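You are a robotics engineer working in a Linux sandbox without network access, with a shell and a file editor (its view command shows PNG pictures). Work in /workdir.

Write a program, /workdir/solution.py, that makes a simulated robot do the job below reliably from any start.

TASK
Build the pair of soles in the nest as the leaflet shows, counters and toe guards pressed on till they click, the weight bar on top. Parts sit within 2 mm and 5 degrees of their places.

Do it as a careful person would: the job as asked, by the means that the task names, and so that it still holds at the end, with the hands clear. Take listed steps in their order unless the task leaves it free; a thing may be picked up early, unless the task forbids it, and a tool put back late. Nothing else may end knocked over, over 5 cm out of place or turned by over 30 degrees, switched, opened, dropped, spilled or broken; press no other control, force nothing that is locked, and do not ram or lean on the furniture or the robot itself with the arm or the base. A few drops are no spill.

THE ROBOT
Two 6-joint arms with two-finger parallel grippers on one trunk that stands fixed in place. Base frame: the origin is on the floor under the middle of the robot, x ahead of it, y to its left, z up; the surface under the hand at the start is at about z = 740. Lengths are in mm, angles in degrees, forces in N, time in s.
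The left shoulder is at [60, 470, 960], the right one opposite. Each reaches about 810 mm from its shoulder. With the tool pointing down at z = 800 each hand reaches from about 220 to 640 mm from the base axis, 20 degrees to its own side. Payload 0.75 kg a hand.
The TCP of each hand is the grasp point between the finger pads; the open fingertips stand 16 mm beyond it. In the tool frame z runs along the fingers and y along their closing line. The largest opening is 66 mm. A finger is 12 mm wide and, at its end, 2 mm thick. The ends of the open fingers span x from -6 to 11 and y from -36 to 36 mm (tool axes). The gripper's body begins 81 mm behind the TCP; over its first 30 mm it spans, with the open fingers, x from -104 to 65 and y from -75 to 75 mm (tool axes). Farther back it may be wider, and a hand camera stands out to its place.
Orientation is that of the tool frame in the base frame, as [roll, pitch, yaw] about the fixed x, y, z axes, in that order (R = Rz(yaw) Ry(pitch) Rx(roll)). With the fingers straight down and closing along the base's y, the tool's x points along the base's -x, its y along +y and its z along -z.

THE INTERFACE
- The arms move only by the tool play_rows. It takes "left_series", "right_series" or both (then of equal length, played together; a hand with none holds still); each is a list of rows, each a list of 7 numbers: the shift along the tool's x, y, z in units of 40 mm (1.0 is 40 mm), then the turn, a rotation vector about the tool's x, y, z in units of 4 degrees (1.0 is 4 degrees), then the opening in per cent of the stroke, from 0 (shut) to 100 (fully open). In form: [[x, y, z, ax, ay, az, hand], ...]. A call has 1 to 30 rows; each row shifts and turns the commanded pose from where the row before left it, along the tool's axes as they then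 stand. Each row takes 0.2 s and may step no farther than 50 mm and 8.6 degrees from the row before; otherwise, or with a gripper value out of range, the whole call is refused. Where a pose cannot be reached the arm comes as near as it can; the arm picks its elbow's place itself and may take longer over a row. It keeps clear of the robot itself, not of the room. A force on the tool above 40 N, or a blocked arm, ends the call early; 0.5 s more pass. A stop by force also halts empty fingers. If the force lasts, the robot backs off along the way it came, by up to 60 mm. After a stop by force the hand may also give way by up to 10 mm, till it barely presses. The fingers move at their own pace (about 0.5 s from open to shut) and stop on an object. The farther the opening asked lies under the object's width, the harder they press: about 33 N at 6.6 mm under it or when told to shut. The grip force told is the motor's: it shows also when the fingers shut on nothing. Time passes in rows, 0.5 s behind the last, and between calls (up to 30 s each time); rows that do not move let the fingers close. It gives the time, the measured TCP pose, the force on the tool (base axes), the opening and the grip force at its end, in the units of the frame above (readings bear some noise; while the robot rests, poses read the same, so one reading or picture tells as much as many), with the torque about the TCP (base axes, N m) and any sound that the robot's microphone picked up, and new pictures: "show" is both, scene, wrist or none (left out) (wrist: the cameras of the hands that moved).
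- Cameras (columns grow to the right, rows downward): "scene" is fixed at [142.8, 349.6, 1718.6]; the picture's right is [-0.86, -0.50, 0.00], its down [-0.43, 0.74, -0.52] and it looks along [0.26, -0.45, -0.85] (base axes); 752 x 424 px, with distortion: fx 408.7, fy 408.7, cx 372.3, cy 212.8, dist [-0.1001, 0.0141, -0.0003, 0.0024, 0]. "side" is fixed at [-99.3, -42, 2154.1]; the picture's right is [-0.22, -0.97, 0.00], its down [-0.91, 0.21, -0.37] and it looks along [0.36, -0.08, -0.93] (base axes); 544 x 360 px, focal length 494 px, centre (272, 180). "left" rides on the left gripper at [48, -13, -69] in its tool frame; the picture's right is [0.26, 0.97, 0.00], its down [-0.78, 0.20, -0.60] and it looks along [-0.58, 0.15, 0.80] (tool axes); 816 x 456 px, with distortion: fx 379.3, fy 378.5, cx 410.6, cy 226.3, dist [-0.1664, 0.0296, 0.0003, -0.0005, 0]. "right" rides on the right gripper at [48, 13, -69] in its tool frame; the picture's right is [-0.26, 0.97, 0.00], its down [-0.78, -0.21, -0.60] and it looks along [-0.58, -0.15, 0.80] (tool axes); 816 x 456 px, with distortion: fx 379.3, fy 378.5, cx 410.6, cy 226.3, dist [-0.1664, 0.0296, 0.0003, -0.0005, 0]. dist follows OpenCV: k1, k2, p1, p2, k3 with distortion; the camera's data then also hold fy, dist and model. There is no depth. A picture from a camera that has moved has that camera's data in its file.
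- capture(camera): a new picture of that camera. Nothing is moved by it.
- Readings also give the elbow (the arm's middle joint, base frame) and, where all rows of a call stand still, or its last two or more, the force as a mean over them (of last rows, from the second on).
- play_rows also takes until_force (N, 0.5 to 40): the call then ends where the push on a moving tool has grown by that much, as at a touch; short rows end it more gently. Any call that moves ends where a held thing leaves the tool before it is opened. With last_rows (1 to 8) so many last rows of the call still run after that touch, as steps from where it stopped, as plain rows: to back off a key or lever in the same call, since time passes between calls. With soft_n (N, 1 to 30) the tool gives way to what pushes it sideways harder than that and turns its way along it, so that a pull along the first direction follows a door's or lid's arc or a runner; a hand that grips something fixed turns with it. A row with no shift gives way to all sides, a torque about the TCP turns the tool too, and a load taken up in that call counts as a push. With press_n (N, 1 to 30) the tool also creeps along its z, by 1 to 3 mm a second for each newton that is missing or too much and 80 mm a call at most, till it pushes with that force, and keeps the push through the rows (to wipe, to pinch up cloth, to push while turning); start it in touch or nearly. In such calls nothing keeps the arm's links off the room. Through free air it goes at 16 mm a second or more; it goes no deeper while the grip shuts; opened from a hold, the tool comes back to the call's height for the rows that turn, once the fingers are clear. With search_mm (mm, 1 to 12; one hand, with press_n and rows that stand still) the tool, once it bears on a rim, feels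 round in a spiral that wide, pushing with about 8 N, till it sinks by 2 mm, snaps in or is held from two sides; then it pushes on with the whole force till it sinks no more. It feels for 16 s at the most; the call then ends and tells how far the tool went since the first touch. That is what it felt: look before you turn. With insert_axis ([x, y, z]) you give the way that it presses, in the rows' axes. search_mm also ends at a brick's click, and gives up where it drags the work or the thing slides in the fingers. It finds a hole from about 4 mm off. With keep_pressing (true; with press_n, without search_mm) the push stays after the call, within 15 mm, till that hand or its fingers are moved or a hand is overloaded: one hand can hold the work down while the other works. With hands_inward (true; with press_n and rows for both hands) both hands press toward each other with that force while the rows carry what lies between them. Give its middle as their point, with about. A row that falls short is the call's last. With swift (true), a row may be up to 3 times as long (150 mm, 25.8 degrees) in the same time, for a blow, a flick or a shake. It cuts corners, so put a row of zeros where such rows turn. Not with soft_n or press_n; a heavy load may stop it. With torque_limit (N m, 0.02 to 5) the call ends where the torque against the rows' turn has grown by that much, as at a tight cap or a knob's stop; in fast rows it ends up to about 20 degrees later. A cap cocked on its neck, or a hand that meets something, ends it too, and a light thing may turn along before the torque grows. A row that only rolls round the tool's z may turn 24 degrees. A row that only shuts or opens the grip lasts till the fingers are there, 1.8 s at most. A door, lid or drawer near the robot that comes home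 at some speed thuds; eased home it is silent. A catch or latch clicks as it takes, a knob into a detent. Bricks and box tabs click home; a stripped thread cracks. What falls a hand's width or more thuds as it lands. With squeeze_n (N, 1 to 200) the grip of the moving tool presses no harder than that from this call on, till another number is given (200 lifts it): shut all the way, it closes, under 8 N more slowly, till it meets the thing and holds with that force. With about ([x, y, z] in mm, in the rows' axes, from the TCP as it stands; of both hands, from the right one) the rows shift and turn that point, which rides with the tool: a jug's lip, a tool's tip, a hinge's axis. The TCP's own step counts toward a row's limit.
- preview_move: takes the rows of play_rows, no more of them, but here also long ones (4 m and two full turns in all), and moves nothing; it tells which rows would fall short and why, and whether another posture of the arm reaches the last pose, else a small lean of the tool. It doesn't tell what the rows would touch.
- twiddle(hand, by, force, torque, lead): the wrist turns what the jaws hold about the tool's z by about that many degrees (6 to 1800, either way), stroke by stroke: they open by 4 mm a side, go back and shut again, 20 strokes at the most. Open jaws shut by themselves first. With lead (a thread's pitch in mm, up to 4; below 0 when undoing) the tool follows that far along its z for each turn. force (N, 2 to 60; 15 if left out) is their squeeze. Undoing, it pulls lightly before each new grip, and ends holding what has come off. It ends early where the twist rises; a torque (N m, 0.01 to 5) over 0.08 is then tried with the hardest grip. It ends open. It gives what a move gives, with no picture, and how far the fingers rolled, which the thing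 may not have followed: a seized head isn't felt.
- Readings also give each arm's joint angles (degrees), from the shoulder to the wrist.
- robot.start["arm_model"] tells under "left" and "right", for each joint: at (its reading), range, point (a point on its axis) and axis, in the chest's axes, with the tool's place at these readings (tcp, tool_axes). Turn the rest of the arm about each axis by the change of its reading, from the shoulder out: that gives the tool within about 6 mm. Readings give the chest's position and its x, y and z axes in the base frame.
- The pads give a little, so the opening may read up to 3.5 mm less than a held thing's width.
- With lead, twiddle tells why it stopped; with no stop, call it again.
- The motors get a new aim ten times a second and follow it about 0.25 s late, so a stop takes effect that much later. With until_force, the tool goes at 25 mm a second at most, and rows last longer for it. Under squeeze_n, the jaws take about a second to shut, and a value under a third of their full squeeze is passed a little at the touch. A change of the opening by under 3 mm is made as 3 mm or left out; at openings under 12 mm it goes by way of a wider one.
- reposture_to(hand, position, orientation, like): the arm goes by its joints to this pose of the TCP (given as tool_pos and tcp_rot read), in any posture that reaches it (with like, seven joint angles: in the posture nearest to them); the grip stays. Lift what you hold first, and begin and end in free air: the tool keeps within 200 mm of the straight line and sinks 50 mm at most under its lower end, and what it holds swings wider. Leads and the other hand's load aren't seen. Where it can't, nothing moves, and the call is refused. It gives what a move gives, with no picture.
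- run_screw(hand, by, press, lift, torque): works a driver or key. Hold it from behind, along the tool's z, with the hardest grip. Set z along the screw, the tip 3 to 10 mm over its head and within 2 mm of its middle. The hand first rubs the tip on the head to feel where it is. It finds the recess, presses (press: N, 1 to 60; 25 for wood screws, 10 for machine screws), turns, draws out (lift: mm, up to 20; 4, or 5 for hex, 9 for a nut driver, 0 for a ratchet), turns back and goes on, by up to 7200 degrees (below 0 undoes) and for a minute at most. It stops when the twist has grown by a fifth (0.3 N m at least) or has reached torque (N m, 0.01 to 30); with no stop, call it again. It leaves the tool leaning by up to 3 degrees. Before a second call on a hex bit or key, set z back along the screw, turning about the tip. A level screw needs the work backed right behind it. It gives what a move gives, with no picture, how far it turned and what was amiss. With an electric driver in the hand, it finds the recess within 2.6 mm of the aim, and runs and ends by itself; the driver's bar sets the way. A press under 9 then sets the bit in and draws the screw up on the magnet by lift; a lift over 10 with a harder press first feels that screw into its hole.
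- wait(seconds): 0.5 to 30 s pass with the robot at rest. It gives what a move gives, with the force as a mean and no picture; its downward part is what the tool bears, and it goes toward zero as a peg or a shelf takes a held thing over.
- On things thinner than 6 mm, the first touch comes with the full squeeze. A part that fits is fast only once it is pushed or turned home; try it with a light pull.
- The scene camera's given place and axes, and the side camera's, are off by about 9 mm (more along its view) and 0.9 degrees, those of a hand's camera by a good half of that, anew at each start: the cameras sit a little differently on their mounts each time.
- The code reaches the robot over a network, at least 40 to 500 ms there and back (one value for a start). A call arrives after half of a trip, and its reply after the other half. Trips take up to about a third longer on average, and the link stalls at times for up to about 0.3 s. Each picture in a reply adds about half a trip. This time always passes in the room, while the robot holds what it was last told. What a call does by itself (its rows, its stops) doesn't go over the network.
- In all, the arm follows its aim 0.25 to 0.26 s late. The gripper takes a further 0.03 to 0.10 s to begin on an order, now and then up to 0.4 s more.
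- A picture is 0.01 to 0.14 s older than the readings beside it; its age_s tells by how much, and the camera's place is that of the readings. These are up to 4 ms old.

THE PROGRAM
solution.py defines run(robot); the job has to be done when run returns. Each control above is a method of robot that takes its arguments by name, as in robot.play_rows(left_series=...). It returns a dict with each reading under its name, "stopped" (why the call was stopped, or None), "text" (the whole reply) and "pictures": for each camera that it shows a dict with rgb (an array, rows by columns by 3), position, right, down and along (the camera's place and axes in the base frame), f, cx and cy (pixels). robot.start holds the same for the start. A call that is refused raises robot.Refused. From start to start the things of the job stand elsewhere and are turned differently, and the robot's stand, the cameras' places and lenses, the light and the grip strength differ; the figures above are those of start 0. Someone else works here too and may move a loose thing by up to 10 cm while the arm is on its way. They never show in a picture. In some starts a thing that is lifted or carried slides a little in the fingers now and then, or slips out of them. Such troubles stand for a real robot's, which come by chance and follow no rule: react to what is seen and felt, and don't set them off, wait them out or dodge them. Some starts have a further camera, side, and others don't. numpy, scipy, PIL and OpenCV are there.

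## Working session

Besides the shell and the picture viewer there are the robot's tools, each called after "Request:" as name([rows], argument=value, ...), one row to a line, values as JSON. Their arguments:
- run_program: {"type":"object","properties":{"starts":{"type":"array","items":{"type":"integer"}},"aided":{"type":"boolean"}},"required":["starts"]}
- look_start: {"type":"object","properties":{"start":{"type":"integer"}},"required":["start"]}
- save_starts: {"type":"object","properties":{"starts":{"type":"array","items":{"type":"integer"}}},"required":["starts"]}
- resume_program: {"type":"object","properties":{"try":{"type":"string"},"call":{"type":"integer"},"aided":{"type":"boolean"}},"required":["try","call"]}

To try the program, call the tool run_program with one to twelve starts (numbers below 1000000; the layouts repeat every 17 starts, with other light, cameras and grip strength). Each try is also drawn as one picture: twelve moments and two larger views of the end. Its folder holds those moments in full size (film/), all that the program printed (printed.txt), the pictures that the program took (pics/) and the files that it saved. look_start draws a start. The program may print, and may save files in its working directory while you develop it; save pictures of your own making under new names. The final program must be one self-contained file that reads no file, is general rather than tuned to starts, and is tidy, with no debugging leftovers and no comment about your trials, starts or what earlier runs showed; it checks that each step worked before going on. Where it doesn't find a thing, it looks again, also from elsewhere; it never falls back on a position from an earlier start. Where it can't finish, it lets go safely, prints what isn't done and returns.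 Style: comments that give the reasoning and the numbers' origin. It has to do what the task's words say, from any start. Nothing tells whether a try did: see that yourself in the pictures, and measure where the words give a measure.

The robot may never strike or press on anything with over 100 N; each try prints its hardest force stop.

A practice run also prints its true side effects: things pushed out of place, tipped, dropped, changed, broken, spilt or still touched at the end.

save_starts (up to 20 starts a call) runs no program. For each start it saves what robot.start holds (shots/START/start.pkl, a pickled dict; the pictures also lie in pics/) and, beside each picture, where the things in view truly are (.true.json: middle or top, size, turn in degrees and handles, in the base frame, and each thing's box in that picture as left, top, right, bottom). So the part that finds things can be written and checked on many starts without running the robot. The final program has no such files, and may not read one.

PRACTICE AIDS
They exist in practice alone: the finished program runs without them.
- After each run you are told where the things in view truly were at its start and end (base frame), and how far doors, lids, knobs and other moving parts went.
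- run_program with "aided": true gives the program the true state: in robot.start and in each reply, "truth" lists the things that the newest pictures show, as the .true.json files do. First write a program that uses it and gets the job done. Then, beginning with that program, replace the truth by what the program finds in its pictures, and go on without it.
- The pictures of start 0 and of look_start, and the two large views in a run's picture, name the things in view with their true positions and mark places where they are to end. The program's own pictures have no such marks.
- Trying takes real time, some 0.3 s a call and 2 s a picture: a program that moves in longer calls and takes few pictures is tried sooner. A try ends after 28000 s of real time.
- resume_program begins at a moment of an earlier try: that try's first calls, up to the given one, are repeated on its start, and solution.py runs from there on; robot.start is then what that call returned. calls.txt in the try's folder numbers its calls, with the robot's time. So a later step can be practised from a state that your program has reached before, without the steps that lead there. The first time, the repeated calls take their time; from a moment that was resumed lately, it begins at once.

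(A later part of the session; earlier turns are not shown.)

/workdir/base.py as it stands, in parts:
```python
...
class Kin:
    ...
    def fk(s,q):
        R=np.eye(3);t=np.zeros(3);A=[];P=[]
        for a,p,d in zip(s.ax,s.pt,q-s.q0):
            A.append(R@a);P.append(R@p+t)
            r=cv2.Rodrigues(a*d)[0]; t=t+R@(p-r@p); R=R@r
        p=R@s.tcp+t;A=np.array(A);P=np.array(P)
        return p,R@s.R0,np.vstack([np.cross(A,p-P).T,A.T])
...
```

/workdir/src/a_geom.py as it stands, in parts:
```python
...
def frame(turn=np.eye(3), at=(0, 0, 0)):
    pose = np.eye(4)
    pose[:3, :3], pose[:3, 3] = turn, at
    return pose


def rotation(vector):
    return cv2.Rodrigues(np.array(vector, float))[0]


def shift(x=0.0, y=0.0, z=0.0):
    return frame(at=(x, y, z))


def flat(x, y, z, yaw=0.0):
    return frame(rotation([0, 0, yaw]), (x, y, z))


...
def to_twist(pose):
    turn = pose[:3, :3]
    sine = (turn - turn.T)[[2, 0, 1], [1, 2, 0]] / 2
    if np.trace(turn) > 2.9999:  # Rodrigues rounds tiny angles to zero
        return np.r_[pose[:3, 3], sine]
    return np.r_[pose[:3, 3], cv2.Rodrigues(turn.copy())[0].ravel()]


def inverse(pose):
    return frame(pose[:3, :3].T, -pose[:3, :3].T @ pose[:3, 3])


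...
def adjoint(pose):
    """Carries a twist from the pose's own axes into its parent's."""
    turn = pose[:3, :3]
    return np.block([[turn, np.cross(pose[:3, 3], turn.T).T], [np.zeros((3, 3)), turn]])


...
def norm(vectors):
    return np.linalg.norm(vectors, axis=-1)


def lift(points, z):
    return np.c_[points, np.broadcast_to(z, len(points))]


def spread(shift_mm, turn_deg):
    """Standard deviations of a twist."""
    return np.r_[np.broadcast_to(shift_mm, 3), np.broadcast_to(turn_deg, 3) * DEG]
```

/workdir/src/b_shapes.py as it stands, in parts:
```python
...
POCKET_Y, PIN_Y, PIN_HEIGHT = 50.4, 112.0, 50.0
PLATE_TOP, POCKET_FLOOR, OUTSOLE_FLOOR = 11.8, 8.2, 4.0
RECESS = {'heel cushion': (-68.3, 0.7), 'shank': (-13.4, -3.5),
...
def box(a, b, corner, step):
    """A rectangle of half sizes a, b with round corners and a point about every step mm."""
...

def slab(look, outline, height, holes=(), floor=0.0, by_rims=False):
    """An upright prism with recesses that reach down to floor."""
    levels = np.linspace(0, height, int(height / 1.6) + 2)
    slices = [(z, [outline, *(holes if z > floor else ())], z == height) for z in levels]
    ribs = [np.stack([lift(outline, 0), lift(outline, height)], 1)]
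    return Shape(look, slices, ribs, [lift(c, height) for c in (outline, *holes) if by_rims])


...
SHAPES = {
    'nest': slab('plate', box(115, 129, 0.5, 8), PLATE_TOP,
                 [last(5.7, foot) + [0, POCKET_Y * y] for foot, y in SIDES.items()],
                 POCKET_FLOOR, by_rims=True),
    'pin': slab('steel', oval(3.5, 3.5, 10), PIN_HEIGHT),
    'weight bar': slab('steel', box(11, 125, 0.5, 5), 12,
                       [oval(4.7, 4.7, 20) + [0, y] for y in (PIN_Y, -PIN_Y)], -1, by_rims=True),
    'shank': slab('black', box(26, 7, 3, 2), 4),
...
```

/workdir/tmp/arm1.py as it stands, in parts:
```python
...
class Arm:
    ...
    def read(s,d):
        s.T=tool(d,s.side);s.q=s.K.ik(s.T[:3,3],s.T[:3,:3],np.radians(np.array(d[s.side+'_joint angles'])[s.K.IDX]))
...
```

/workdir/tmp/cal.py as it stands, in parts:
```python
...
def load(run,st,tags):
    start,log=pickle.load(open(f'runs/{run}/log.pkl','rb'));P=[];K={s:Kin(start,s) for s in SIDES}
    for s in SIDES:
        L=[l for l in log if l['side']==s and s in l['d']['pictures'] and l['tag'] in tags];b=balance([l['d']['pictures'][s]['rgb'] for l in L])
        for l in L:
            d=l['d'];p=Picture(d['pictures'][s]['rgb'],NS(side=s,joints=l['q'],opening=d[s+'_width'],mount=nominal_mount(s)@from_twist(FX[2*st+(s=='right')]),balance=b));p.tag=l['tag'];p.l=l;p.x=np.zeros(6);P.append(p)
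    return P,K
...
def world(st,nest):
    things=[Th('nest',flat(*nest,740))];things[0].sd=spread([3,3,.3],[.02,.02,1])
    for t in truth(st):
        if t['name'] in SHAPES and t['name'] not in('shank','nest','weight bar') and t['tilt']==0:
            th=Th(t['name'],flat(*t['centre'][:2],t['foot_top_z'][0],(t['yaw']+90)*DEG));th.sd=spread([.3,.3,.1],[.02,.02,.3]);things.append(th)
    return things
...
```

View /workdir/tmp/a.png

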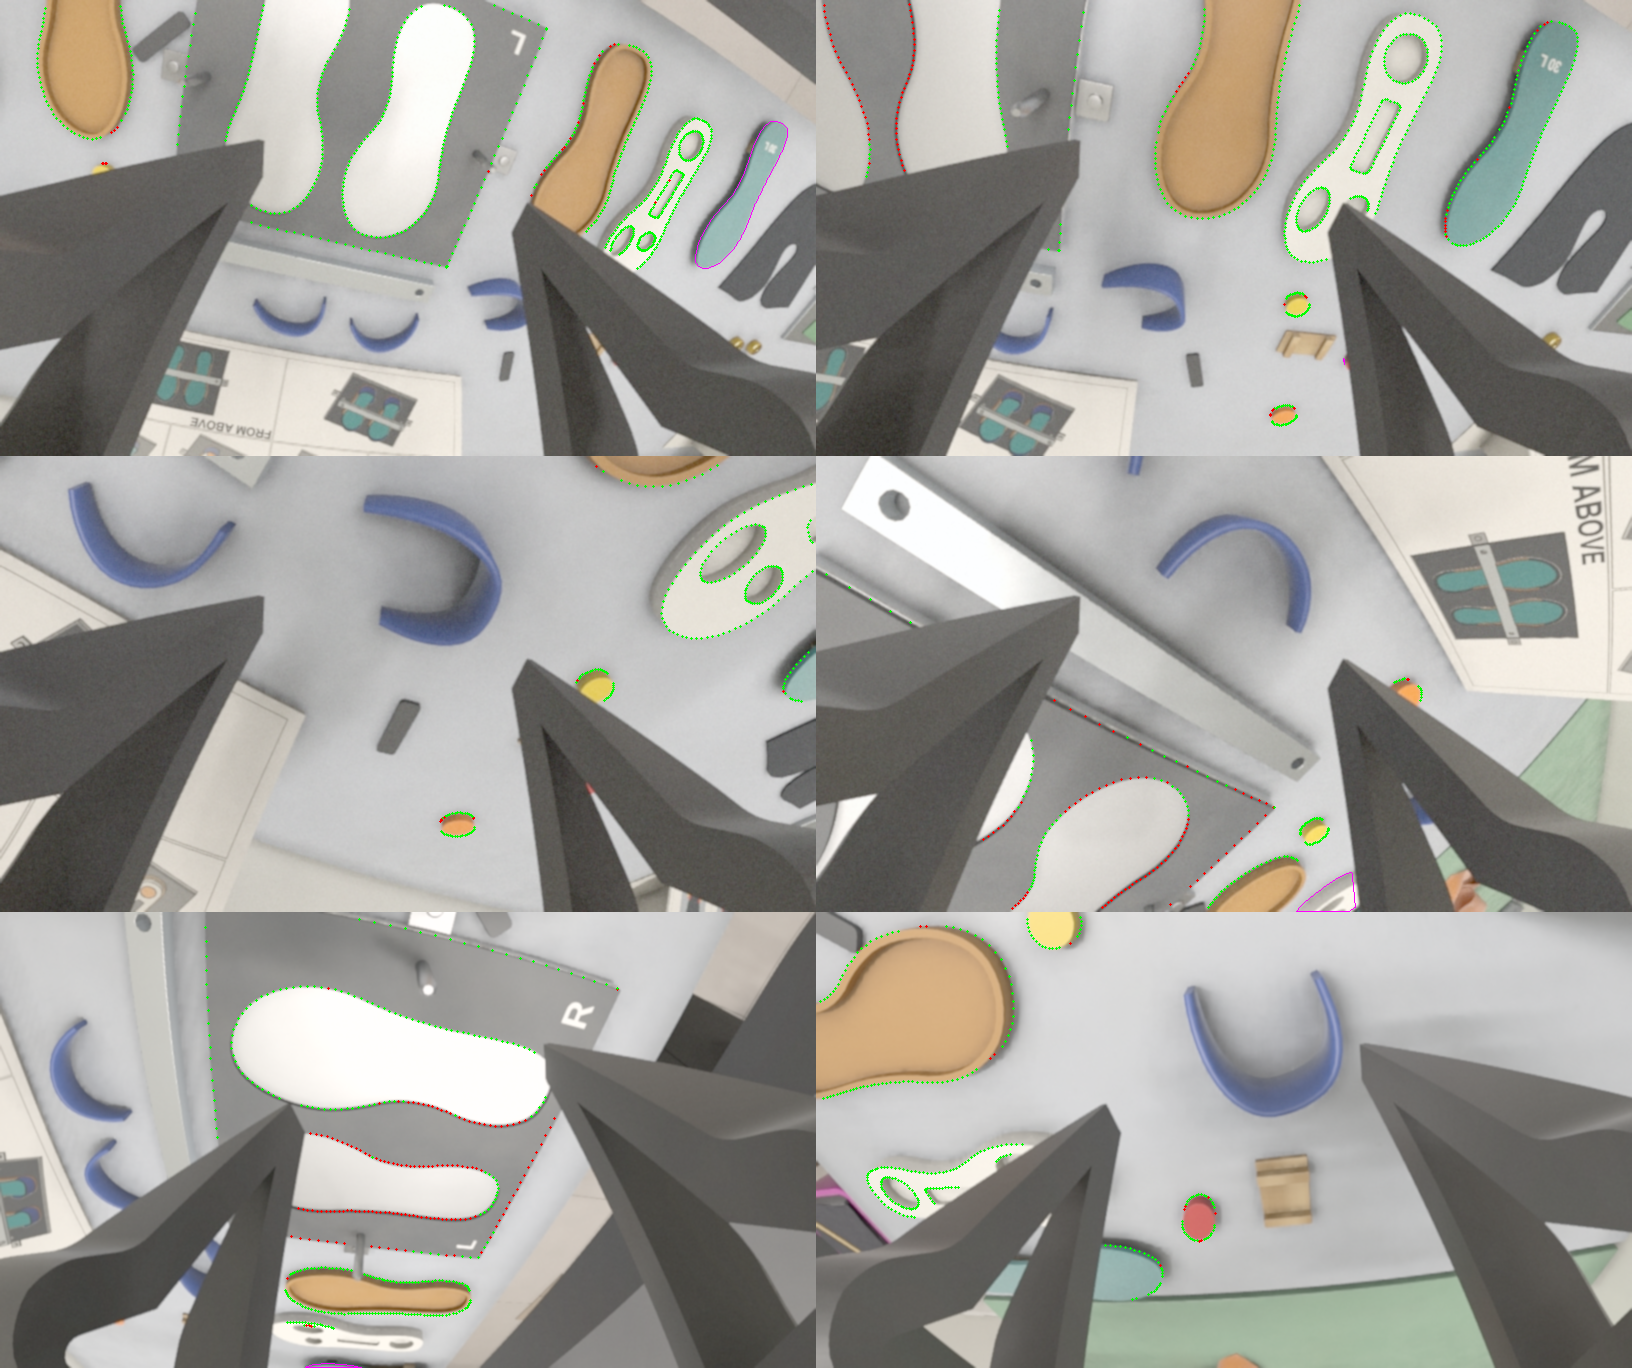

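```bash
cd /workdir; python - <<'E'
s=open('src/b_shapes.py').read()
s=s.replace("""    ribs = [np.stack([lift(outline, 0), lift(outline, height)], 1)]
""","""    ribs = [np.stack([lift(c, 0), lift(c, height)], 1) for c in slices[0][1]]
""").replace("""    \"\"\"An upright prism with recesses that reach down to floor.\"\"\"""","""    \"\"\"An upright prism with holes that reach down to floor, or right through.\"\"\"""")
s=s.replace("holes=(), floor=0.0,","holes=(), floor=-1.0,")
s=s.replace("""box(115, 129, 0.5, 8), PLATE_TOP,""","box(115, 129, 0.5, 8), POCKET_DEPTH,").replace("""in SIDES.items()],
                 POCKET_FLOOR, by_rims=True),""","in SIDES.items()]),").replace("PLATE_TOP, POCKET_FLOOR, OUTSOLE_FLOOR = 11.8, 8.2, 4.0","POCKET_FLOOR, POCKET_DEPTH, OUTSOLE_FLOOR = TABLE + 8.2, 3.6, 4.0").replace("], -1, by_rims","], by_rims")
open('src/b_shapes.py','w').write(s)
s=open('tmp/cal.py').read().replace("flat(*nest,740)","flat(*nest,748.2)")
open('tmp/cal.py','w').write(s)
E
python tmp/cal.py | cut -c1-190 | awk 'NR<23 || !/^[lr]/ {print} /^[lr]/ && NR>=23 {printf "%s ",$3}'
```

```text
12 10.636908292770386 {'left': array([ 2.21,  0.18,  0.  , -5.29, -0.79,  2.57,  0.11, -0.15, -2.57]), 'right': array([-1.14,  0.29, -0.56,  2.17,  1.64,  0.6 , -0.07, -0.02,  0.6 ])} [370.2
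l 725 0.23 [ 0.31 -1.65  1.01  0.1   0.02  0.15] [0.38 0.14 0.11 0.02 0.08 0.02] [ 50.  40.  45.  12. 106.  52.]
l 487 0.35 [ 1.07 -0.85  1.6  -0.04 -0.1  -0.13] [0.14 0.26 0.15 0.07 0.04 0.03] [ 54.  37.  68.  -0.  75. 114.]
l 441 0.35 [-0.53 -2.    1.46 -0.29 -0.03 -0.13] [0.15 0.07 0.07 0.02 0.04 0.02] [ 60.  27.  93. -10.  56.  66.]
l 321 0.28 [-2.09 -0.82  1.97 -0.47  0.12 -0.17] [0.13 0.29 0.14 0.09 0.06 0.04] [ 55.  22. 103.   2.  40.  -7.]
l 449 0.33 [-2.07  0.72  0.09  0.04  0.19 -0.16] [0.13 0.19 0.18 0.04 0.04 0.04] [ 46.  24.  89.   0.  66. -74.]
l 615 0.35 [-0.7   1.85  0.56  0.4   0.1  -0.11] [0.19 0.09 0.08 0.02 0.05 0.02] [  51.   26.   86.  -10.   63. -115.]
l 444 0.26 [-2.26 -0.26 -0.31 -0.07  0.13 -0.17] [0.08 0.18 0.19 0.06 0.05 0.02] [ 30.   9. 118.   0.  53. -71.]
l 661 0.24 [ 0.27 -2.03  0.06  0.2   0.02 -0.02] [0.13 0.09 0.05 0.02 0.03 0.02] [ 35.  12. 103.   6.  74.  33.]
l 421 0.13 [ 1.61  0.2  -0.1   0.02 -0.05 -0.15] [0.13 0.19 0.21 0.07 0.06 0.03] [ 25.   7. 117.   0.  55.  95.]
l 406 0.40 [ 2.1  -1.52 -0.23  0.34 -0.28 -0.25] [0.14 0.18 0.15 0.05 0.03 0.02] [  5.  -1. 119.   1.  72.   5.]
l 600 0.30 [-1.64 -2.27 -0.76 -0.43 -0.02 -0.23] [0.07 0.14 0.14 0.04 0.04 0.02] [ -15.    5.  128.   13.   51. -114.]
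r 428 0.35 [-0.33 -1.77  0.43  0.12  0.04 -0.11] [0.2  0.08 0.08 0.02 0.05 0.03] [ 66.  43.  65. -11.  68.  69.]
r 368 0.35 [ 1.98 -0.53  0.01  0.04  0.07  0.06] [0.11 0.12 0.11 0.03 0.05 0.02] [61. 34. 82.  0. 49.  1.]
r 443 0.36 [ 0.58  1.1   0.   -0.08  0.13 -0.05] [0.17 0.32 0.2  0.08 0.05 0.05] [ 53.  38.  66.  -0.  76. -67.]
r 545 0.29 [-0.86  1.62  0.26  0.01 -0.04 -0.07] [0.23 0.09 0.09 0.02 0.07 0.02] [  57.   41.   60.  -10.   75. -111.]
r 483 0.29 [ 1.17  0.01 -0.04 -0.09 -0.06  0.05] [0.07 0.12 0.15 0.04 0.03 0.02] [ 41.  17. 106.   0.  57. -59.]
r 596 0.21 [-0.56 -1.1   0.11  0.13  0.06  0.04] [0.17 0.1  0.07 0.02 0.04 0.02] [45. 22. 87.  7. 78. 43.]
r 443 0.18 [-1.84  0.45  0.48  0.18  0.04  0.06] [0.15 0.24 0.23 0.09 0.07 0.04] [ 37.  15. 106.   1.  59. 107.]
r 426 0.19 [-1.58 -0.13  1.13 -0.07 -0.08  0.12] [0.25 0.19 0.19 0.06 0.07 0.03] [ 20.   3. 115.   4.  72.  19.]
r 469 0.26 [-1.28 -1.34  0.62 -0.25 -0.14  0.14] [0.1  0.21 0.2  0.06 0.05 0.04] [  2.   3. 130.  14.  48. -98.]
6 8.943469285964966 {'left': array([ 0.7 , -0.12,  0.37, -1.65, -0.82, -0.95,  0.04, -0.11,  0.95]), 'right': array([ 1.19, -0.79,  1.52, -0.88, -3.55,  2.69, -0.  , -0.05,  2.7 ])} [320.22 
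0.21 0.40 0.38 0.29 0.34 0.27 0.28 0.24 0.14 0.33 0.30 0.19 0.27 0.36 0.28 0.32 0.30 0.24 0.18 0.18 0.29 0.26 7 9.311137676239014 {'left': array([-1.11, -0.56,  0.92,  2.98, -0.79,  1.75,  0.03, -0.14, -1.75]), 'right': array([-1.37, -0.59,  0.81,  3.94, -0.92, -3.47, -0.15,  0.2 , -3.46])} [370.33 
0.39 0.33 0.35 0.34 0.30 0.34 0.18 0.28 0.44 0.67 0.24 0.26 0.24 0.87 0.23 0.24 0.16 0.17 0.21 0.27 
```

```bash
cd /workdir; cat > tmp/reg.py <<'E'
UPTO='c';exec(open('/workdir/tmp/dev.py').read())
g={};exec(open('/workdir/base.py').read(),g);Kin=g['Kin'];np.set_printoptions(precision=2,suppress=True,linewidth=200)
start=pickle.load(open('shots/0/start.pkl','rb'))
def feats(K,p):
    pos,R,J=K.fk(p['q']);Tl=frame(R,pos);Jt=np.vstack([R.T@J[:3],R.T@J[3:]])*DEG
    base=adjoint(inverse(shift(*K.pt[1]))@Tl);base=np.linalg.inv(base)*spread(1,1)
    q=p['q'];a2=q[1];a3=q[1]+q[2]
    tg=np.array([0,306*np.sin(a2)*2+300*np.sin(a3)*1.2,300*np.sin(a3)*1.2,0,0,0])/500
    w=pos-R[:,2]*120;tw=np.array([J[3:,i]@np.cross(-R[:,2]*120,[0,0,-1])-J[2,i] for i in range(6)])/500
    sg=np.sign(p['l']['q']-p['l']['q0']);e=(p['l']['Q'][-1]-p['l']['q'])/DEG
    F=dict(off=Jt,bt=base[:,:3],br=base[:,3:5],tt=np.eye(6)[:,:3],tr=np.eye(6)[:,3:5]*DEG,sag=(Jt*tw)[:,1:5],back=Jt*sg,gain=Jt*(q-[.6,.3,1.6,0,1.1,0]),err=Jt*e,cyc=np.c_[Jt*np.sin(q),Jt*np.cos(q)])
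    return F,to_twist(inverse(Tl)@p['true']@inverse(p['mount'])),Tl
sets=[('off',),('off','bt'),('off','bt','tt'),('off','bt','tt','tr'),('off','bt','br','tt'),('off','bt','tt','sag'),('off','bt','tt','back'),('off','bt','tt','gain'),('off','bt','tt','sag','back'),('off','bt','tt','sag','back','gain','br','tr')]
for ks in sets:
  print(ks);allr=[]
  for st in (12,6,7):
    for s in SIDES:
        P=[p for p in pickle.load(open(f'tmp/cal{st}.pkl','rb')) if p['side']==s];K=Kin(start,s)
        P=[p for p in P if np.sqrt(np.linalg.inv(p['H']+1e-9*np.eye(6))[0,0])<.8]
        D=[feats(K,p) for p in P];W=[np.linalg.cholesky(np.linalg.inv(np.linalg.inv(p['H'])+np.diag(spread(.3,.08)**2))).T for p in P]
        X=[np.hstack([d[0][k] for k in ks]) for d in D];Y=[d[1] for d in D];x=np.zeros(X[0].shape[1]);wt=np.ones(len(P))
        for it in range(6):
            # exact offsets, rest linear
            Y=[to_twist(inverse(frame(*K.fk(p['q']+x[:6]*DEG)[1::-1]))@p['true']@inverse(p['mount']))+xx[:,:6]@x[:6] for p,xx in zip(P,X)]
            A=np.vstack([w@xx*u for w,xx,u in zip(W,X,wt)]+[np.eye(len(x))/3]);b=np.concatenate([w@y*u for w,y,u in zip(W,Y,wt)]+[x*0]);x=np.linalg.lstsq(A,b,rcond=None)[0]
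            r=np.array([y-xx@x for xx,y in zip(X,Y)]);wt=1/np.sqrt(1+np.array([norm(w@v) for w,v in zip(W,r)])**2/25)
        allr.append(r/spread(1,1))
        if ks in (sets[2],sets[-2]): print('  ',st,s[0],len(P),x)
  print('   rms',1.48*np.median(abs(np.vstack(allr)),0))
E
python tmp/reg.py
```

```text
('off',)
   rms [1.32 1.11 0.71 0.22 0.14 0.09]
('off', 'bt')
   rms [0.59 0.45 0.68 0.18 0.13 0.08]
('off', 'bt', 'tt')
   12 l 23 [ 1.56  0.34 -0.57 -5.24 -0.43  4.55 -4.58 -4.08 -2.1  -0.3   0.18 -1.  ]
   12 r 14 [-0.63 -0.18  0.14  2.27  1.47  1.68  5.41 -1.99 -0.28 -0.37  0.27 -0.08]
   6 l 15 [ 0.45 -0.04  0.38 -1.65 -0.96 -2.17 -1.59 -1.34  1.34 -0.47  0.2   0.53]
   6 r 16 [  0.14   0.36  -0.24  -0.82  -3.34   4.39 -12.16   0.76   1.67  -0.27   0.12   0.89]
   7 l 12 [-0.97 -0.17  0.28  2.96 -0.68  3.69 -1.52  2.66 -0.34 -0.65  0.11 -0.43]
   7 r 19 [-1.26 -0.36  0.08  4.31 -0.57 -7.12 -2.19 -3.49 -1.23 -0.58  0.12 -0.2 ]
   rms [0.28 0.33 0.67 0.18 0.13 0.08]
('off', 'bt', 'tt', 'tr')
   rms [0.25 0.35 0.71 0.14 0.11 0.07]
('off', 'bt', 'br', 'tt')
   rms [0.22 0.32 0.23 0.14 0.1  0.07]
('off', 'bt', 'tt', 'sag')
   rms [0.29 0.29 0.61 0.15 0.13 0.07]
('off', 'bt', 'tt', 'back')
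   rms [0.27 0.35 0.66 0.17 0.13 0.08]
('off', 'bt', 'tt', 'gain')
   rms [0.32 0.37 0.61 0.16 0.12 0.07]
('off', 'bt', 'tt', 'sag', 'back')
   12 l 23 [ 1.56  0.27 -1.42 -5.3  -0.46  4.51 -4.6  -4.57 -1.39 -0.29  0.21  0.09 -0.09  1.84 -2.72 -0.48 -0.   -0.01 -0.   -0.   -0.07 -0.04]
   12 r 14 [-0.66 -0.18 -0.25  2.23  1.41  1.67  5.46 -1.56 -0.67 -0.41  0.28 -0.27 -0.1   0.94 -1.26 -0.03  0.02 -0.   -0.03  0.02 -0.04 -0.  ]
   6 l 15 [ 0.46 -0.48  0.48 -1.67 -0.85 -2.16 -1.53 -1.65 -0.19 -0.43  0.24  0.01  0.33 -0.13 -0.62  0.21 -0.   -0.04 -0.03  0.02 -0.04 -0.03]
   6 r 16 [  0.11   0.33  -0.56  -0.89  -3.46   4.39 -12.24   1.19   2.17  -0.3    0.09   0.96  -0.03   0.93  -1.33   1.01   0.01  -0.07  -0.04   0.    -0.03  -0.02]
   7 l 12 [-1.02 -0.46 -0.14  2.87 -0.63  3.69 -1.55  2.15 -1.92 -0.62  0.16 -1.08  0.1   0.97 -2.57  0.17  0.01  0.   -0.01  0.01 -0.06 -0.  ]
   7 r 19 [-1.22 -0.34  0.69  4.25 -0.48 -7.09 -2.36 -3.96 -2.22 -0.64  0.09 -0.97  0.06 -1.43 -2.18 -0.45  0.    0.03  0.01  0.01  0.   -0.  ]
   rms [0.28 0.31 0.57 0.15 0.12 0.07]
('off', 'bt', 'tt', 'sag', 'back', 'gain', 'br', 'tr')
   rms [0.2  0.25 0.28 0.05 0.07 0.06]
```

```bash
cd /workdir; cat > tmp/db.py <<'E'
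UPTO='c';exec(open('/workdir/tmp/dev.py').read())
from scipy.optimize import least_squares
g={};exec(open('/workdir/base.py').read(),g);Kin=g['Kin'];np.set_printoptions(precision=3,suppress=True,linewidth=200)
def fk(K,q): p,R,_=K.fk(q);return frame(R,p)
def tq(K,q):
    pos,R,J=K.fk(q);tw=np.array([J[3:,i]@np.cross(-R[:,2]*120,[0,0,-1])-J[2,i] for i in range(6)])/500
    return tw,np.sin(q[1]),np.sin(q[1]+q[2])
OUT=[]
for st in (12,6,7):
    start,log=pickle.load(open(f'runs/005_start{st}/log.pkl','rb'))
    for s in SIDES:
        K=Kin(start,s);L=[l for l in log if l['side']==s and l['tag']!='fine' and np.allclose(l['Q'][-1],l['Q'][-2])]
        if st==12: print(start['arm_model'][s]['point'][1],start[s+'_tool_pos'],start[s+'_tcp_rot'])
        M0=fk(K,K.q0);A=[]
        for l in L:
            a=l['Q'][-1];p,R,J=K.fk(a);Ji=np.linalg.inv(J);B=np.eye(6);B[:3,3:]=-np.cross(np.eye(3),p-M0[:3,3])
            tw,s2,s3=tq(K,l['q']);A.append((Ji@B*spread(1,1)/DEG,(a-l['q'])/DEG,np.sign(l['q']-l['q0']),abs(l['q']-l['q0'])/DEG>1.5,tw,s2,s3))
        JE,e,sg,mv,tw,s2,s3=map(np.array,zip(*A))
        def res(x):
            c=tw*np.r_[0,x[12:16],0];c[:,1]+=x[16]*s2
            band=np.tile(x[6:12],(len(e),1));band[:,1]+=x[17]*tw[:,1];band[:,2]+=x[18]*tw[:,2]
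            return (e+JE@x[:6]-c-band*sg)
        r=least_squares(lambda x:np.r_[res(x)[mv],x*.001],np.zeros(19),loss='soft_l1',f_scale=.05);R=res(r.x)
        print(st,s[0],len(L),'E',r.x[:6].round(2),'band',r.x[6:12].round(2),'g',r.x[12:].round(2),'rms',np.array([1.48*np.median(abs(R[mv[:,j],j])) for j in range(6)]))
        OUT.append((st,s,r.x))
pickle.dump(OUT,open('tmp/db.pkl','wb'))
E
python tmp/db.py
```

```text
[60.0, 470.0, 0.0] [376.6, 260.9, 1073.9] [179.6, -0.4, 179.9]
12 l 31 E [ 0.01 -0.42  5.93 -0.51 -0.8   0.15] band [ 0.15  0.29 -0.    0.03  0.32  0.26] g [-1.02 -1.1  -8.2   2.44 -0.22  0.93  1.04] rms [0.108 0.126 0.193 0.105 0.19  0.147]
[60.0, -470.0, 0.0] [348.7, -61.0, 971.1] [-179.3, -0.4, -179.9]
12 r 31 E [ 0.29  0.96 10.29  1.07 -0.55 -0.04] band [0.17 0.3  0.42 0.25 0.28 0.23] g [-1.13 -0.56  9.34 -3.33 -0.38  0.85 -0.07] rms [0.122 0.182 0.211 0.113 0.134 0.169]
6 l 19 E [ 0.36  0.33  9.01 -0.78 -0.89 -0.15] band [ 0.17  0.55 -0.62  0.12  0.12  0.19] g [ -1.8   -0.23  -2.41 -10.36   0.11   0.69   2.15] rms [0.105 0.078 0.206 0.053 0.09  0.194]
6 r 38 E [ 0.07  0.66 10.03  1.14 -0.86  0.05] band [ 0.18  0.4  -0.05  0.12  0.18  0.28] g [-1.18 -0.95 -0.78 -3.81 -0.32  0.81  0.87] rms [0.064 0.185 0.244 0.054 0.268 0.106]
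7 l 22 E [ 0.12  0.58  9.31 -0.92 -0.85 -0.12] band [0.19 0.04 0.01 0.03 0.12 0.21] g [-1.33 -0.84 -9.58  5.07 -0.25  1.21  0.78] rms [0.107 0.137 0.367 0.172 0.234 0.206]
7 r 39 E [ 1.07 -0.28  7.71  1.07 -0.81  0.02] band [ 0.14  0.25 -0.39  0.15  0.19  0.29] g [-0.93 -1.56 -0.23 -5.34 -0.53  1.02  1.85] rms [0.116 0.171 0.328 0.202 0.185 0.217]
```

```bash
cd /workdir; cat > src/d_kin.py <<'E'

# ---------------------------------------------------------------- kinematics

def read_pose(reply, side):
    roll, pitch, yaw = np.radians(reply[side + '_tcp_rot'])
    turn = rotation([0, 0, yaw]) @ rotation([0, pitch, 0]) @ rotation([roll, 0, 0])
    return frame(turn, reply[side + '_tool_pos'])


def about_y(angle):
    c, s = np.cos(angle), np.sin(angle)
    return np.array([[c, 0, s], [0, 1, 0], [-s, 0, c]])


def about_z(angle):
    c, s = np.cos(angle), np.sin(angle)
    return np.array([[c, -s, 0], [s, c, 0], [0, 0, 1]])


class Linkage:
    """An arm as its motors read it: waist, shoulder, elbow and a wrist of three meeting axes."""

    def __init__(self, start, side):
        model = start['arm_model'][side]
        points = np.array(model['point'])
        upper = points[3] - points[1]
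        self.shoulder = points[1] + start['chest position']
        self.upper, self.fore = norm(upper), norm(points[5] - points[3])
        self.hand = norm(model['tcp'] - points[5])
        # The upper arm is cranked, and leans by that much where the shoulder reads zero.
        rise = points[5] - points[3]
        self.crank = (np.arccos(rise[2] / self.fore) - np.arccos(upper @ rise / self.upper / self.fore)
                      - model['at'][1] * DEG)
        self.low, self.high = np.radians(model['range'])[[0, 1, 3, 4, 5, 6]].T

    def elbow_and_wrist(self, q):
        waist = about_z(q[0])
        elbow = self.shoulder + self.upper * waist @ about_y(q[1] + self.crank)[:, 2]
        return elbow, elbow + self.fore * waist @ about_y(q[1] + q[2])[:, 2]

    def pose(self, q):
        turn = about_z(q[0]) @ about_y(q[1] + q[2]) @ about_z(q[3]) @ about_y(q[4]) @ about_z(q[5])
        return frame(turn, self.elbow_and_wrist(q)[1] + self.hand * turn[:, 2])

    def solve(self, pose):
        """The joints for a pose, with the elbow up and the wrist bent down; None out of reach."""
        x, y, z = pose[:3, 3] - self.hand * pose[:3, 2] - self.shoulder
        cosine = (x * x + y * y + z * z - self.upper ** 2 - self.fore ** 2) / (
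            2 * self.upper * self.fore)
        if abs(cosine) > 1:
            return None
        bend = np.arccos(cosine)
        rise = np.arctan2(np.hypot(x, y), z) - np.arctan2(self.fore * np.sin(bend),
                                                          self.upper + self.fore * cosine)
        waist = np.arctan2(y, x)
        rest = (about_z(waist) @ about_y(rise + bend)).T @ pose[:3, :3]
        return np.array([waist, rise - self.crank, bend + self.crank,
                         np.arctan2(rest[1, 2], rest[0, 2]), np.arccos(np.clip(rest[2, 2], -1, 1)),
                         np.arctan2(rest[2, 1], -rest[2, 0])])

E
cat > tmp/x1.py <<'E'
UPTO='d';exec(open('/workdir/tmp/dev.py').read())
def main(robot):
    import os;n=int(os.getcwd().split('start')[-1]);rng=np.random.default_rng(n);log=[]
    K={s:Linkage(robot.start,s) for s in SIDES};aim={}
    def rd(d): return {s:K[s].solve(read_pose(d,s)) for s in SIDES}
    def play(Q,tag):
        kw={};a0=dict(aim)
        for s in SIDES:
            rows=[]
            for q in Q[s]:
                v=to_twist(inverse(K[s].pose(aim[s]))@K[s].pose(q));rows.append([*map(float,v[:3]/40),*map(float,v[3:]/DEG/4),100]);aim[s]=q
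            kw[s+'_series']=rows
        d=robot.play_rows(**kw);q=rd(d);log.append(dict(tag=tag,a0=a0,Q=Q,q=q,t=d['time_s'],F={s:d[s+'_force'] for s in SIDES}));return q
    for P in ({'left':[420,200,830],'right':[330,-400,830]},{'left':[300,500,830],'right':[420,-90,830]}):
        for s in SIDES:
            d=robot.reposture_to(hand=s,position=P[s],orientation=[180,0,180]);aim[s]=K[s].solve(frame(np.diag([-1.,1,-1]),P[s]))
            print(d['text'][:150].replace('\n',' '),d[s+'_tool_pos'],d[s+'_tcp_rot'])
        log.append(dict(tag='rep',a0=dict(aim),q=rd(d),t=d['time_s']))
        for w in (1,3,6,10):
            d=robot.wait(seconds=w);q=rd(d);log.append(dict(tag='wait',a0=dict(aim),q=q,t=d['time_s']))
        c={s:aim[s]-q[s] for s in SIDES};band=np.array([.15,.95,.42,.18,.26,.18])*DEG
        # ramps
        for sg in (1,-1,1):
            play({s:[q[s]+c[s]+sg*band*.7] for s in SIDES},'pre')
            for k in range(7): q=play({s:[aim[s]+sg*np.array([.07,.12,.1,.1,.1,.1])*DEG] for s in SIDES},'ramp')
        for k in range(30):
            hold=1+k%3;Q={}
            for s in SIDES:
                sg=rng.choice([-1,1],6);x=rng.uniform(-.1,.35,6)*DEG;Q[s]=[q[s]+c[s]+sg*(band+x)]*hold+[q[s]+c[s]+sg*np.maximum(x,0)]
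            q=play(Q,'pulse')
    pickle.dump(log,open('log.pkl','wb'))
E
cat > solution.py <<'E'
def run(robot):
    exec(open('/workdir/tmp/x1.py').read(),globals());main(robot)
E
python - <<'E'
UPTO='d';exec(open('/workdir/tmp/dev.py').read())
for i in (0,3,7):
  s0=pickle.load(open(f'shots/{i}/start.pkl','rb'))
  for s in SIDES:
    K=Linkage(s0,s);M=read_pose(s0,s);q=K.solve(M);print(K.shoulder,'%.2f %.2f %.2f %.2f'%(K.upper,K.fore,K.hand,K.crank/DEG),q/DEG,s0[s+'_joint angles'],abs(K.pose(q)-M).max()<1e-9)
E
```

```text
[ 60.1 470.1 960. ] 305.87 299.94 199.82 11.22 [-55.92  35.82  53.69   0.06  91.3  -55.92] [55.9, 35.8, 0.0, 53.7, 0.0, 91.4, 55.8] True
[  60.1 -469.9  960. ] 305.80 300.00 199.71 11.24 [ 14.16 -10.95 102.9   -0.1   88.49  14.06] [14.2, -10.9, 0.0, 102.9, -0.1, 88.5, 14.1] True
[ 59.9 470.1 960. ] 305.84 300.01 199.82 11.23 [-62.29  28.84  51.02   0.06 100.9  -62.18] [62.3, 28.7, 0.0, 51.2, 0.0, 100.8, 62.2] True
[  59.9 -469.9  960. ] 305.84 299.99 199.81 11.23 [28.9   9.81 86.27 -0.06 84.64 28.8 ] [28.9, 9.8, 0.0, 86.3, 0.0, 84.6, 28.8] True
[ 60.  469.8 960.1] 305.88 299.99 199.72 11.23 [-51.72  16.    73.31  -0.08  91.39 -51.62] [51.7, 16.0, 0.0, 73.2, 0.1, 91.5, 51.6] True
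[  60.  -470.2  960.1] 305.85 300.04 199.81 11.22 [59.88 11.66 70.26 -0.04 98.76 60.17] [59.9, 11.6, 0.0, 70.2, 0.0, 98.8, 60.1] True
```

Request:
run_program(starts=[1,2,3])

```text
start 1: the program ran to its end; ended at 177 s after 120 calls; force stops 0; side effects: none; picture: runs/006_start1/film.png
truly, at the start (base frame, mm): left outsole middle [294.0, 102.0, 745.0], turned -85.0 degrees; left midsole middle [289.0, 202.0, 747.0], turned -89.0 degrees; heel cushion middle [285.0, 405.0, 744.0], turned 44.0 degrees; ball pad middle [405.0, 412.0, 744.0], turned 168.0 degrees; side pad middle [564.0, 299.0, 744.0], turned 109.0 degrees; shank middle [680.0, 178.0, 742.0], turned 97.0 degrees; left insole middle [308.0, 301.0, 752.0], turned -92.0 degrees; right outsole middle [340.0, -307.0, 745.0], turned -96.0 degrees; right midsole middle [282.0, -419.0, 747.0], turned -92.0 degrees; heel cushion middle [524.0, -215.0, 744.0], turned 38.0 degrees; ball pad middle [614.0, -384.0, 744.0], turned 32.0 degrees; side pad middle [438.0, -426.0, 744.0], turned -95.0 degrees; shank middle [503.0, -482.0, 744.0], turned -14.0 degrees; right insole middle [280.0, -525.0, 752.0], turned -89.0 degrees; weight bar middle [467.0, -86.0, 746.0], turned -90.0 degrees; left heel counter middle [499.0, 370.0, 757.0], turned 121.0 degrees
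truly, at the end (base frame, mm): left outsole middle [294.0, 102.0, 745.0], turned -85.0 degrees; left midsole middle [289.0, 202.0, 747.0], turned -89.0 degrees; heel cushion middle [285.0, 405.0, 744.0], turned 44.0 degrees; ball pad middle [405.0, 412.0, 744.0], turned 168.0 degrees; side pad middle [564.0, 299.0, 744.0], turned 109.0 degrees; shank middle [680.0, 178.0, 742.0], turned 97.0 degrees; left insole middle [308.0, 301.0, 752.0], turned -92.0 degrees; right outsole middle [340.0, -307.0, 745.0], turned -96.0 degrees; right midsole middle [282.0, -419.0, 747.0], turned -92.0 degrees; heel cushion middle [524.0, -215.0, 744.0], turned 38.0 degrees; ball pad middle [614.0, -384.0, 744.0], turned 32.0 degrees; side pad middle [438.0, -426.0, 744.0], turned -95.0 degrees; shank middle [503.0, -482.0, 744.0], turned -14.0 degrees; right insole middle [280.0, -525.0, 752.0], turned -89.0 degrees; weight bar middle [467.0, -86.0, 746.0], turned -90.0 degrees; left heel counter middle [499.0, 370.0, 757.0], turned 121.0 degrees
time_s: 1.8 left_tool_pos: [414.7, 202.5, 811.5] left_tcp_rot: [178.5, -2.1, 179.9] left_force: [10.6, -8.8, -4.8] left_wrist_torque: [0.1, 0.27, 0.06 [414.7, 202.5, 811.5] [178.5, -2.1, 179.9]
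time_s: 3.5 left_tool_pos: [414.6, 202.8, 811.6] left_tcp_rot: [178.5, -2.1, 179.9] left_force: [9.6, -6.3, -2.9] left_wrist_torque: [0.11, 0.24, 0.04 [327.1, -401.1, 822.6] [-179.6, -1.7, -179.9]
time_s: 89.4 left_tool_pos: [297.9, 498.5, 824.6] left_tcp_rot: [179.9, -1.3, 179.9] left_force: [7.6, 0.2, -3.7] left_wrist_torque: [0.02, 0.29, -0.0 [297.9, 498.5, 824.6] [179.9, -1.3, 179.9]
time_s: 91.6 left_tool_pos: [297.0, 498.9, 824.5] left_tcp_rot: [180.0, -1.3, -180.0] left_force: [7.9, 0.6, -3.3] left_wrist_torque: [0.02, 0.31, -0. [416.9, -94.3, 823.7] [-179.5, -0.6, 179.7]

start 2: the program ran to its end; ended at 208 s after 120 calls; force stops 0; side effects: none; picture: runs/006_start2/film.png
truly, at the start (base frame, mm): left outsole middle [368.0, 104.0, 745.0], turned -78.0 degrees; left midsole middle [359.0, 221.0, 747.0], turned -95.0 degrees; heel cushion middle [621.0, 342.0, 744.0], turned 2.0 degrees; ball pad middle [577.0, 89.0, 744.0], turned 71.0 degrees; side pad middle [662.0, 150.0, 744.0], turned 7.0 degrees; shank middle [317.0, 369.0, 742.0], turned 77.0 degrees; left insole middle [343.0, 313.0, 752.0], turned -90.0 degrees; right outsole middle [332.0, -317.0, 745.0], turned -99.0 degrees; right midsole middle [327.0, -429.0, 747.0], turned -91.0 degrees; heel cushion middle [609.0, -442.0, 744.0], turned -138.0 degrees; ball pad middle [475.0, -418.0, 744.0], turned -166.0 degrees; side pad middle [518.0, -414.0, 744.0], turned 105.0 degrees; shank middle [591.0, -236.0, 742.0], turned 99.0 degrees; right insole middle [338.0, -524.0, 752.0], turned -94.0 degrees; weight bar middle [515.0, -159.0, 746.0], turned -92.0 degrees; left heel counter middle [732.0, 164.0, 757.0], turned -174.0 degrees
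truly, at the end (base frame, mm): left outsole middle [368.0, 104.0, 745.0], turned -78.0 degrees; left midsole middle [354.0, 265.0, 747.0], turned -83.0 degrees; heel cushion middle [621.0, 342.0, 744.0], turned 2.0 degrees; ball pad middle [577.0, 89.0, 744.0], turned 71.0 degrees; side pad middle [662.0, 150.0, 744.0], turned 7.0 degrees; shank middle [317.0, 369.0, 742.0], turned 77.0 degrees; left insole middle [336.0, 328.0, 752.0], turned -75.0 degrees; right outsole middle [332.0, -317.0, 745.0], turned -99.0 degrees; right midsole middle [327.0, -429.0, 747.0], turned -91.0 degrees; heel cushion middle [609.0, -442.0, 744.0], turned -138.0 degrees; ball pad middle [475.0, -418.0, 744.0], turned -166.0 degrees; side pad middle [518.0, -414.0, 744.0], turned 105.0 degrees; shank middle [591.0, -236.0, 742.0], turned 99.0 degrees; right insole middle [338.0, -524.0, 752.0], turned -94.0 degrees; weight bar middle [515.0, -159.0, 746.0], turned -92.0 degrees; left heel counter middle [732.0, 164.0, 757.0], turned -174.0 degrees
time_s: 1.7 left_tool_pos: [418.8, 199.3, 829.3] left_tcp_rot: [179.7, -0.2, -179.8] left_force: [2.0, -1.8, 4.9] left_wrist_torque: [0.15, 0.21, 0.02 [418.8, 199.3, 829.3] [179.7, -0.2, -179.8]
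time_s: 3.6 left_tool_pos: [418.7, 200.1, 828.1] left_tcp_rot: [179.7, -0.2, -179.8] left_force: [1.2, -1.0, 4.3] left_wrist_torque: [0.15, 0.23, 0.01 [330.5, -398.1, 831.3] [179.8, 0.1, 180.0]
time_s: 105.4 left_tool_pos: [297.5, 498.6, 824.4] left_tcp_rot: [-179.9, -1.7, 179.8] left_force: [10.0, 0.9, -3.7] left_wrist_torque: [-0.07, 0.3, 0 [297.5, 498.6, 824.4] [-179.9, -1.7, 179.8]
time_s: 107.8 left_tool_pos: [296.7, 499.2, 824.2] left_tcp_rot: [-179.9, -1.7, 179.8] left_force: [8.3, -0.5, -4.4] left_wrist_torque: [-0.08, 0.28,  [418.4, -94.4, 823.2] [-179.1, -0.6, 179.9]

start 3: the program ran to its end; ended at 163 s after 120 calls; force stops 0; side effects: none; picture: runs/006_start3/film.png
truly, at the start (base frame, mm): left outsole middle [285.0, 105.0, 745.0], turned -79.0 degrees; left midsole middle [265.0, 224.0, 747.0], turned -87.0 degrees; heel cushion middle [587.0, 152.0, 744.0], turned 161.0 degrees; ball pad middle [446.0, 226.0, 744.0], turned 48.0 degrees; side pad middle [485.0, 173.0, 744.0], turned 102.0 degrees; shank middle [435.0, 157.0, 742.0], turned 13.0 degrees; left insole middle [262.0, 339.0, 752.0], turned -90.0 degrees; right outsole middle [305.0, -317.0, 745.0], turned -85.0 degrees; right midsole middle [289.0, -436.0, 747.0], turned -88.0 degrees; heel cushion middle [460.0, -540.0, 744.0], turned 160.0 degrees; ball pad middle [616.0, -368.0, 744.0], turned 119.0 degrees; side pad middle [576.0, -426.0, 744.0], turned 14.0 degrees; shank middle [341.0, -262.0, 751.0], turned -131.0 degrees; right insole middle [293.0, -523.0, 752.0], turned -90.0 degrees; weight bar middle [470.0, -105.0, 746.0], turned -90.0 degrees; left heel counter middle [654.0, 245.0, 757.0], turned -55.0 degrees
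truly, at the end (base frame, mm): left outsole middle [285.0, 105.0, 745.0], turned -79.0 degrees; left midsole middle [265.0, 224.0, 747.0], turned -87.0 degrees; heel cushion middle [587.0, 152.0, 744.0], turned 161.0 degrees; ball pad middle [446.0, 226.0, 744.0], turned 48.0 degrees; side pad middle [485.0, 173.0, 744.0], turned 102.0 degrees; shank middle [435.0, 157.0, 742.0], turned 13.0 degrees; left insole middle [262.0, 339.0, 752.0], turned -90.0 degrees; right outsole middle [305.0, -317.0, 745.0], turned -85.0 degrees; right midsole middle [289.0, -436.0, 747.0], turned -88.0 degrees; heel cushion middle [460.0, -540.0, 744.0], turned 160.0 degrees; ball pad middle [616.0, -368.0, 744.0], turned 119.0 degrees; side pad middle [576.0, -426.0, 744.0], turned 14.0 degrees; shank middle [341.0, -262.0, 751.0], turned -131.0 degrees; right insole middle [293.0, -523.0, 752.0], turned -90.0 degrees; weight bar middle [470.0, -105.0, 746.0], turned -90.0 degrees; left heel counter middle [654.0, 245.0, 757.0], turned -55.0 degrees
time_s: 1.9 left_tool_pos: [419.1, 199.3, 829.2] left_tcp_rot: [179.7, -0.3, -180.0] left_force: [1.1, -1.6, 4.0] left_wrist_torque: [0.11, 0.24, 0.06 [419.1, 199.3, 829.2] [179.7, -0.3, -180.0]
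time_s: 3.6 left_tool_pos: [418.6, 199.6, 828.3] left_tcp_rot: [179.6, -0.4, 180.0] left_force: [1.1, -1.5, 4.4] left_wrist_torque: [0.16, 0.25, 0.06] [327.3, -399.9, 822.8] [-179.6, -1.8, -180.0]
time_s: 83.0 left_tool_pos: [297.9, 498.3, 823.9] left_tcp_rot: [-179.6, -1.9, 179.9] left_force: [9.1, 0.8, -4.9] left_wrist_torque: [-0.05, 0.33, 0. [297.9, 498.3, 823.9] [-179.6, -1.9, 179.9]
time_s: 85.2 left_tool_pos: [296.8, 499.7, 823.9] left_tcp_rot: [180.0, -1.6, -179.9] left_force: [8.3, 2.0, -4.6] left_wrist_torque: [-0.03, 0.27, 0. [417.7, -94.0, 823.5] [-179.4, -0.6, -179.9]
```

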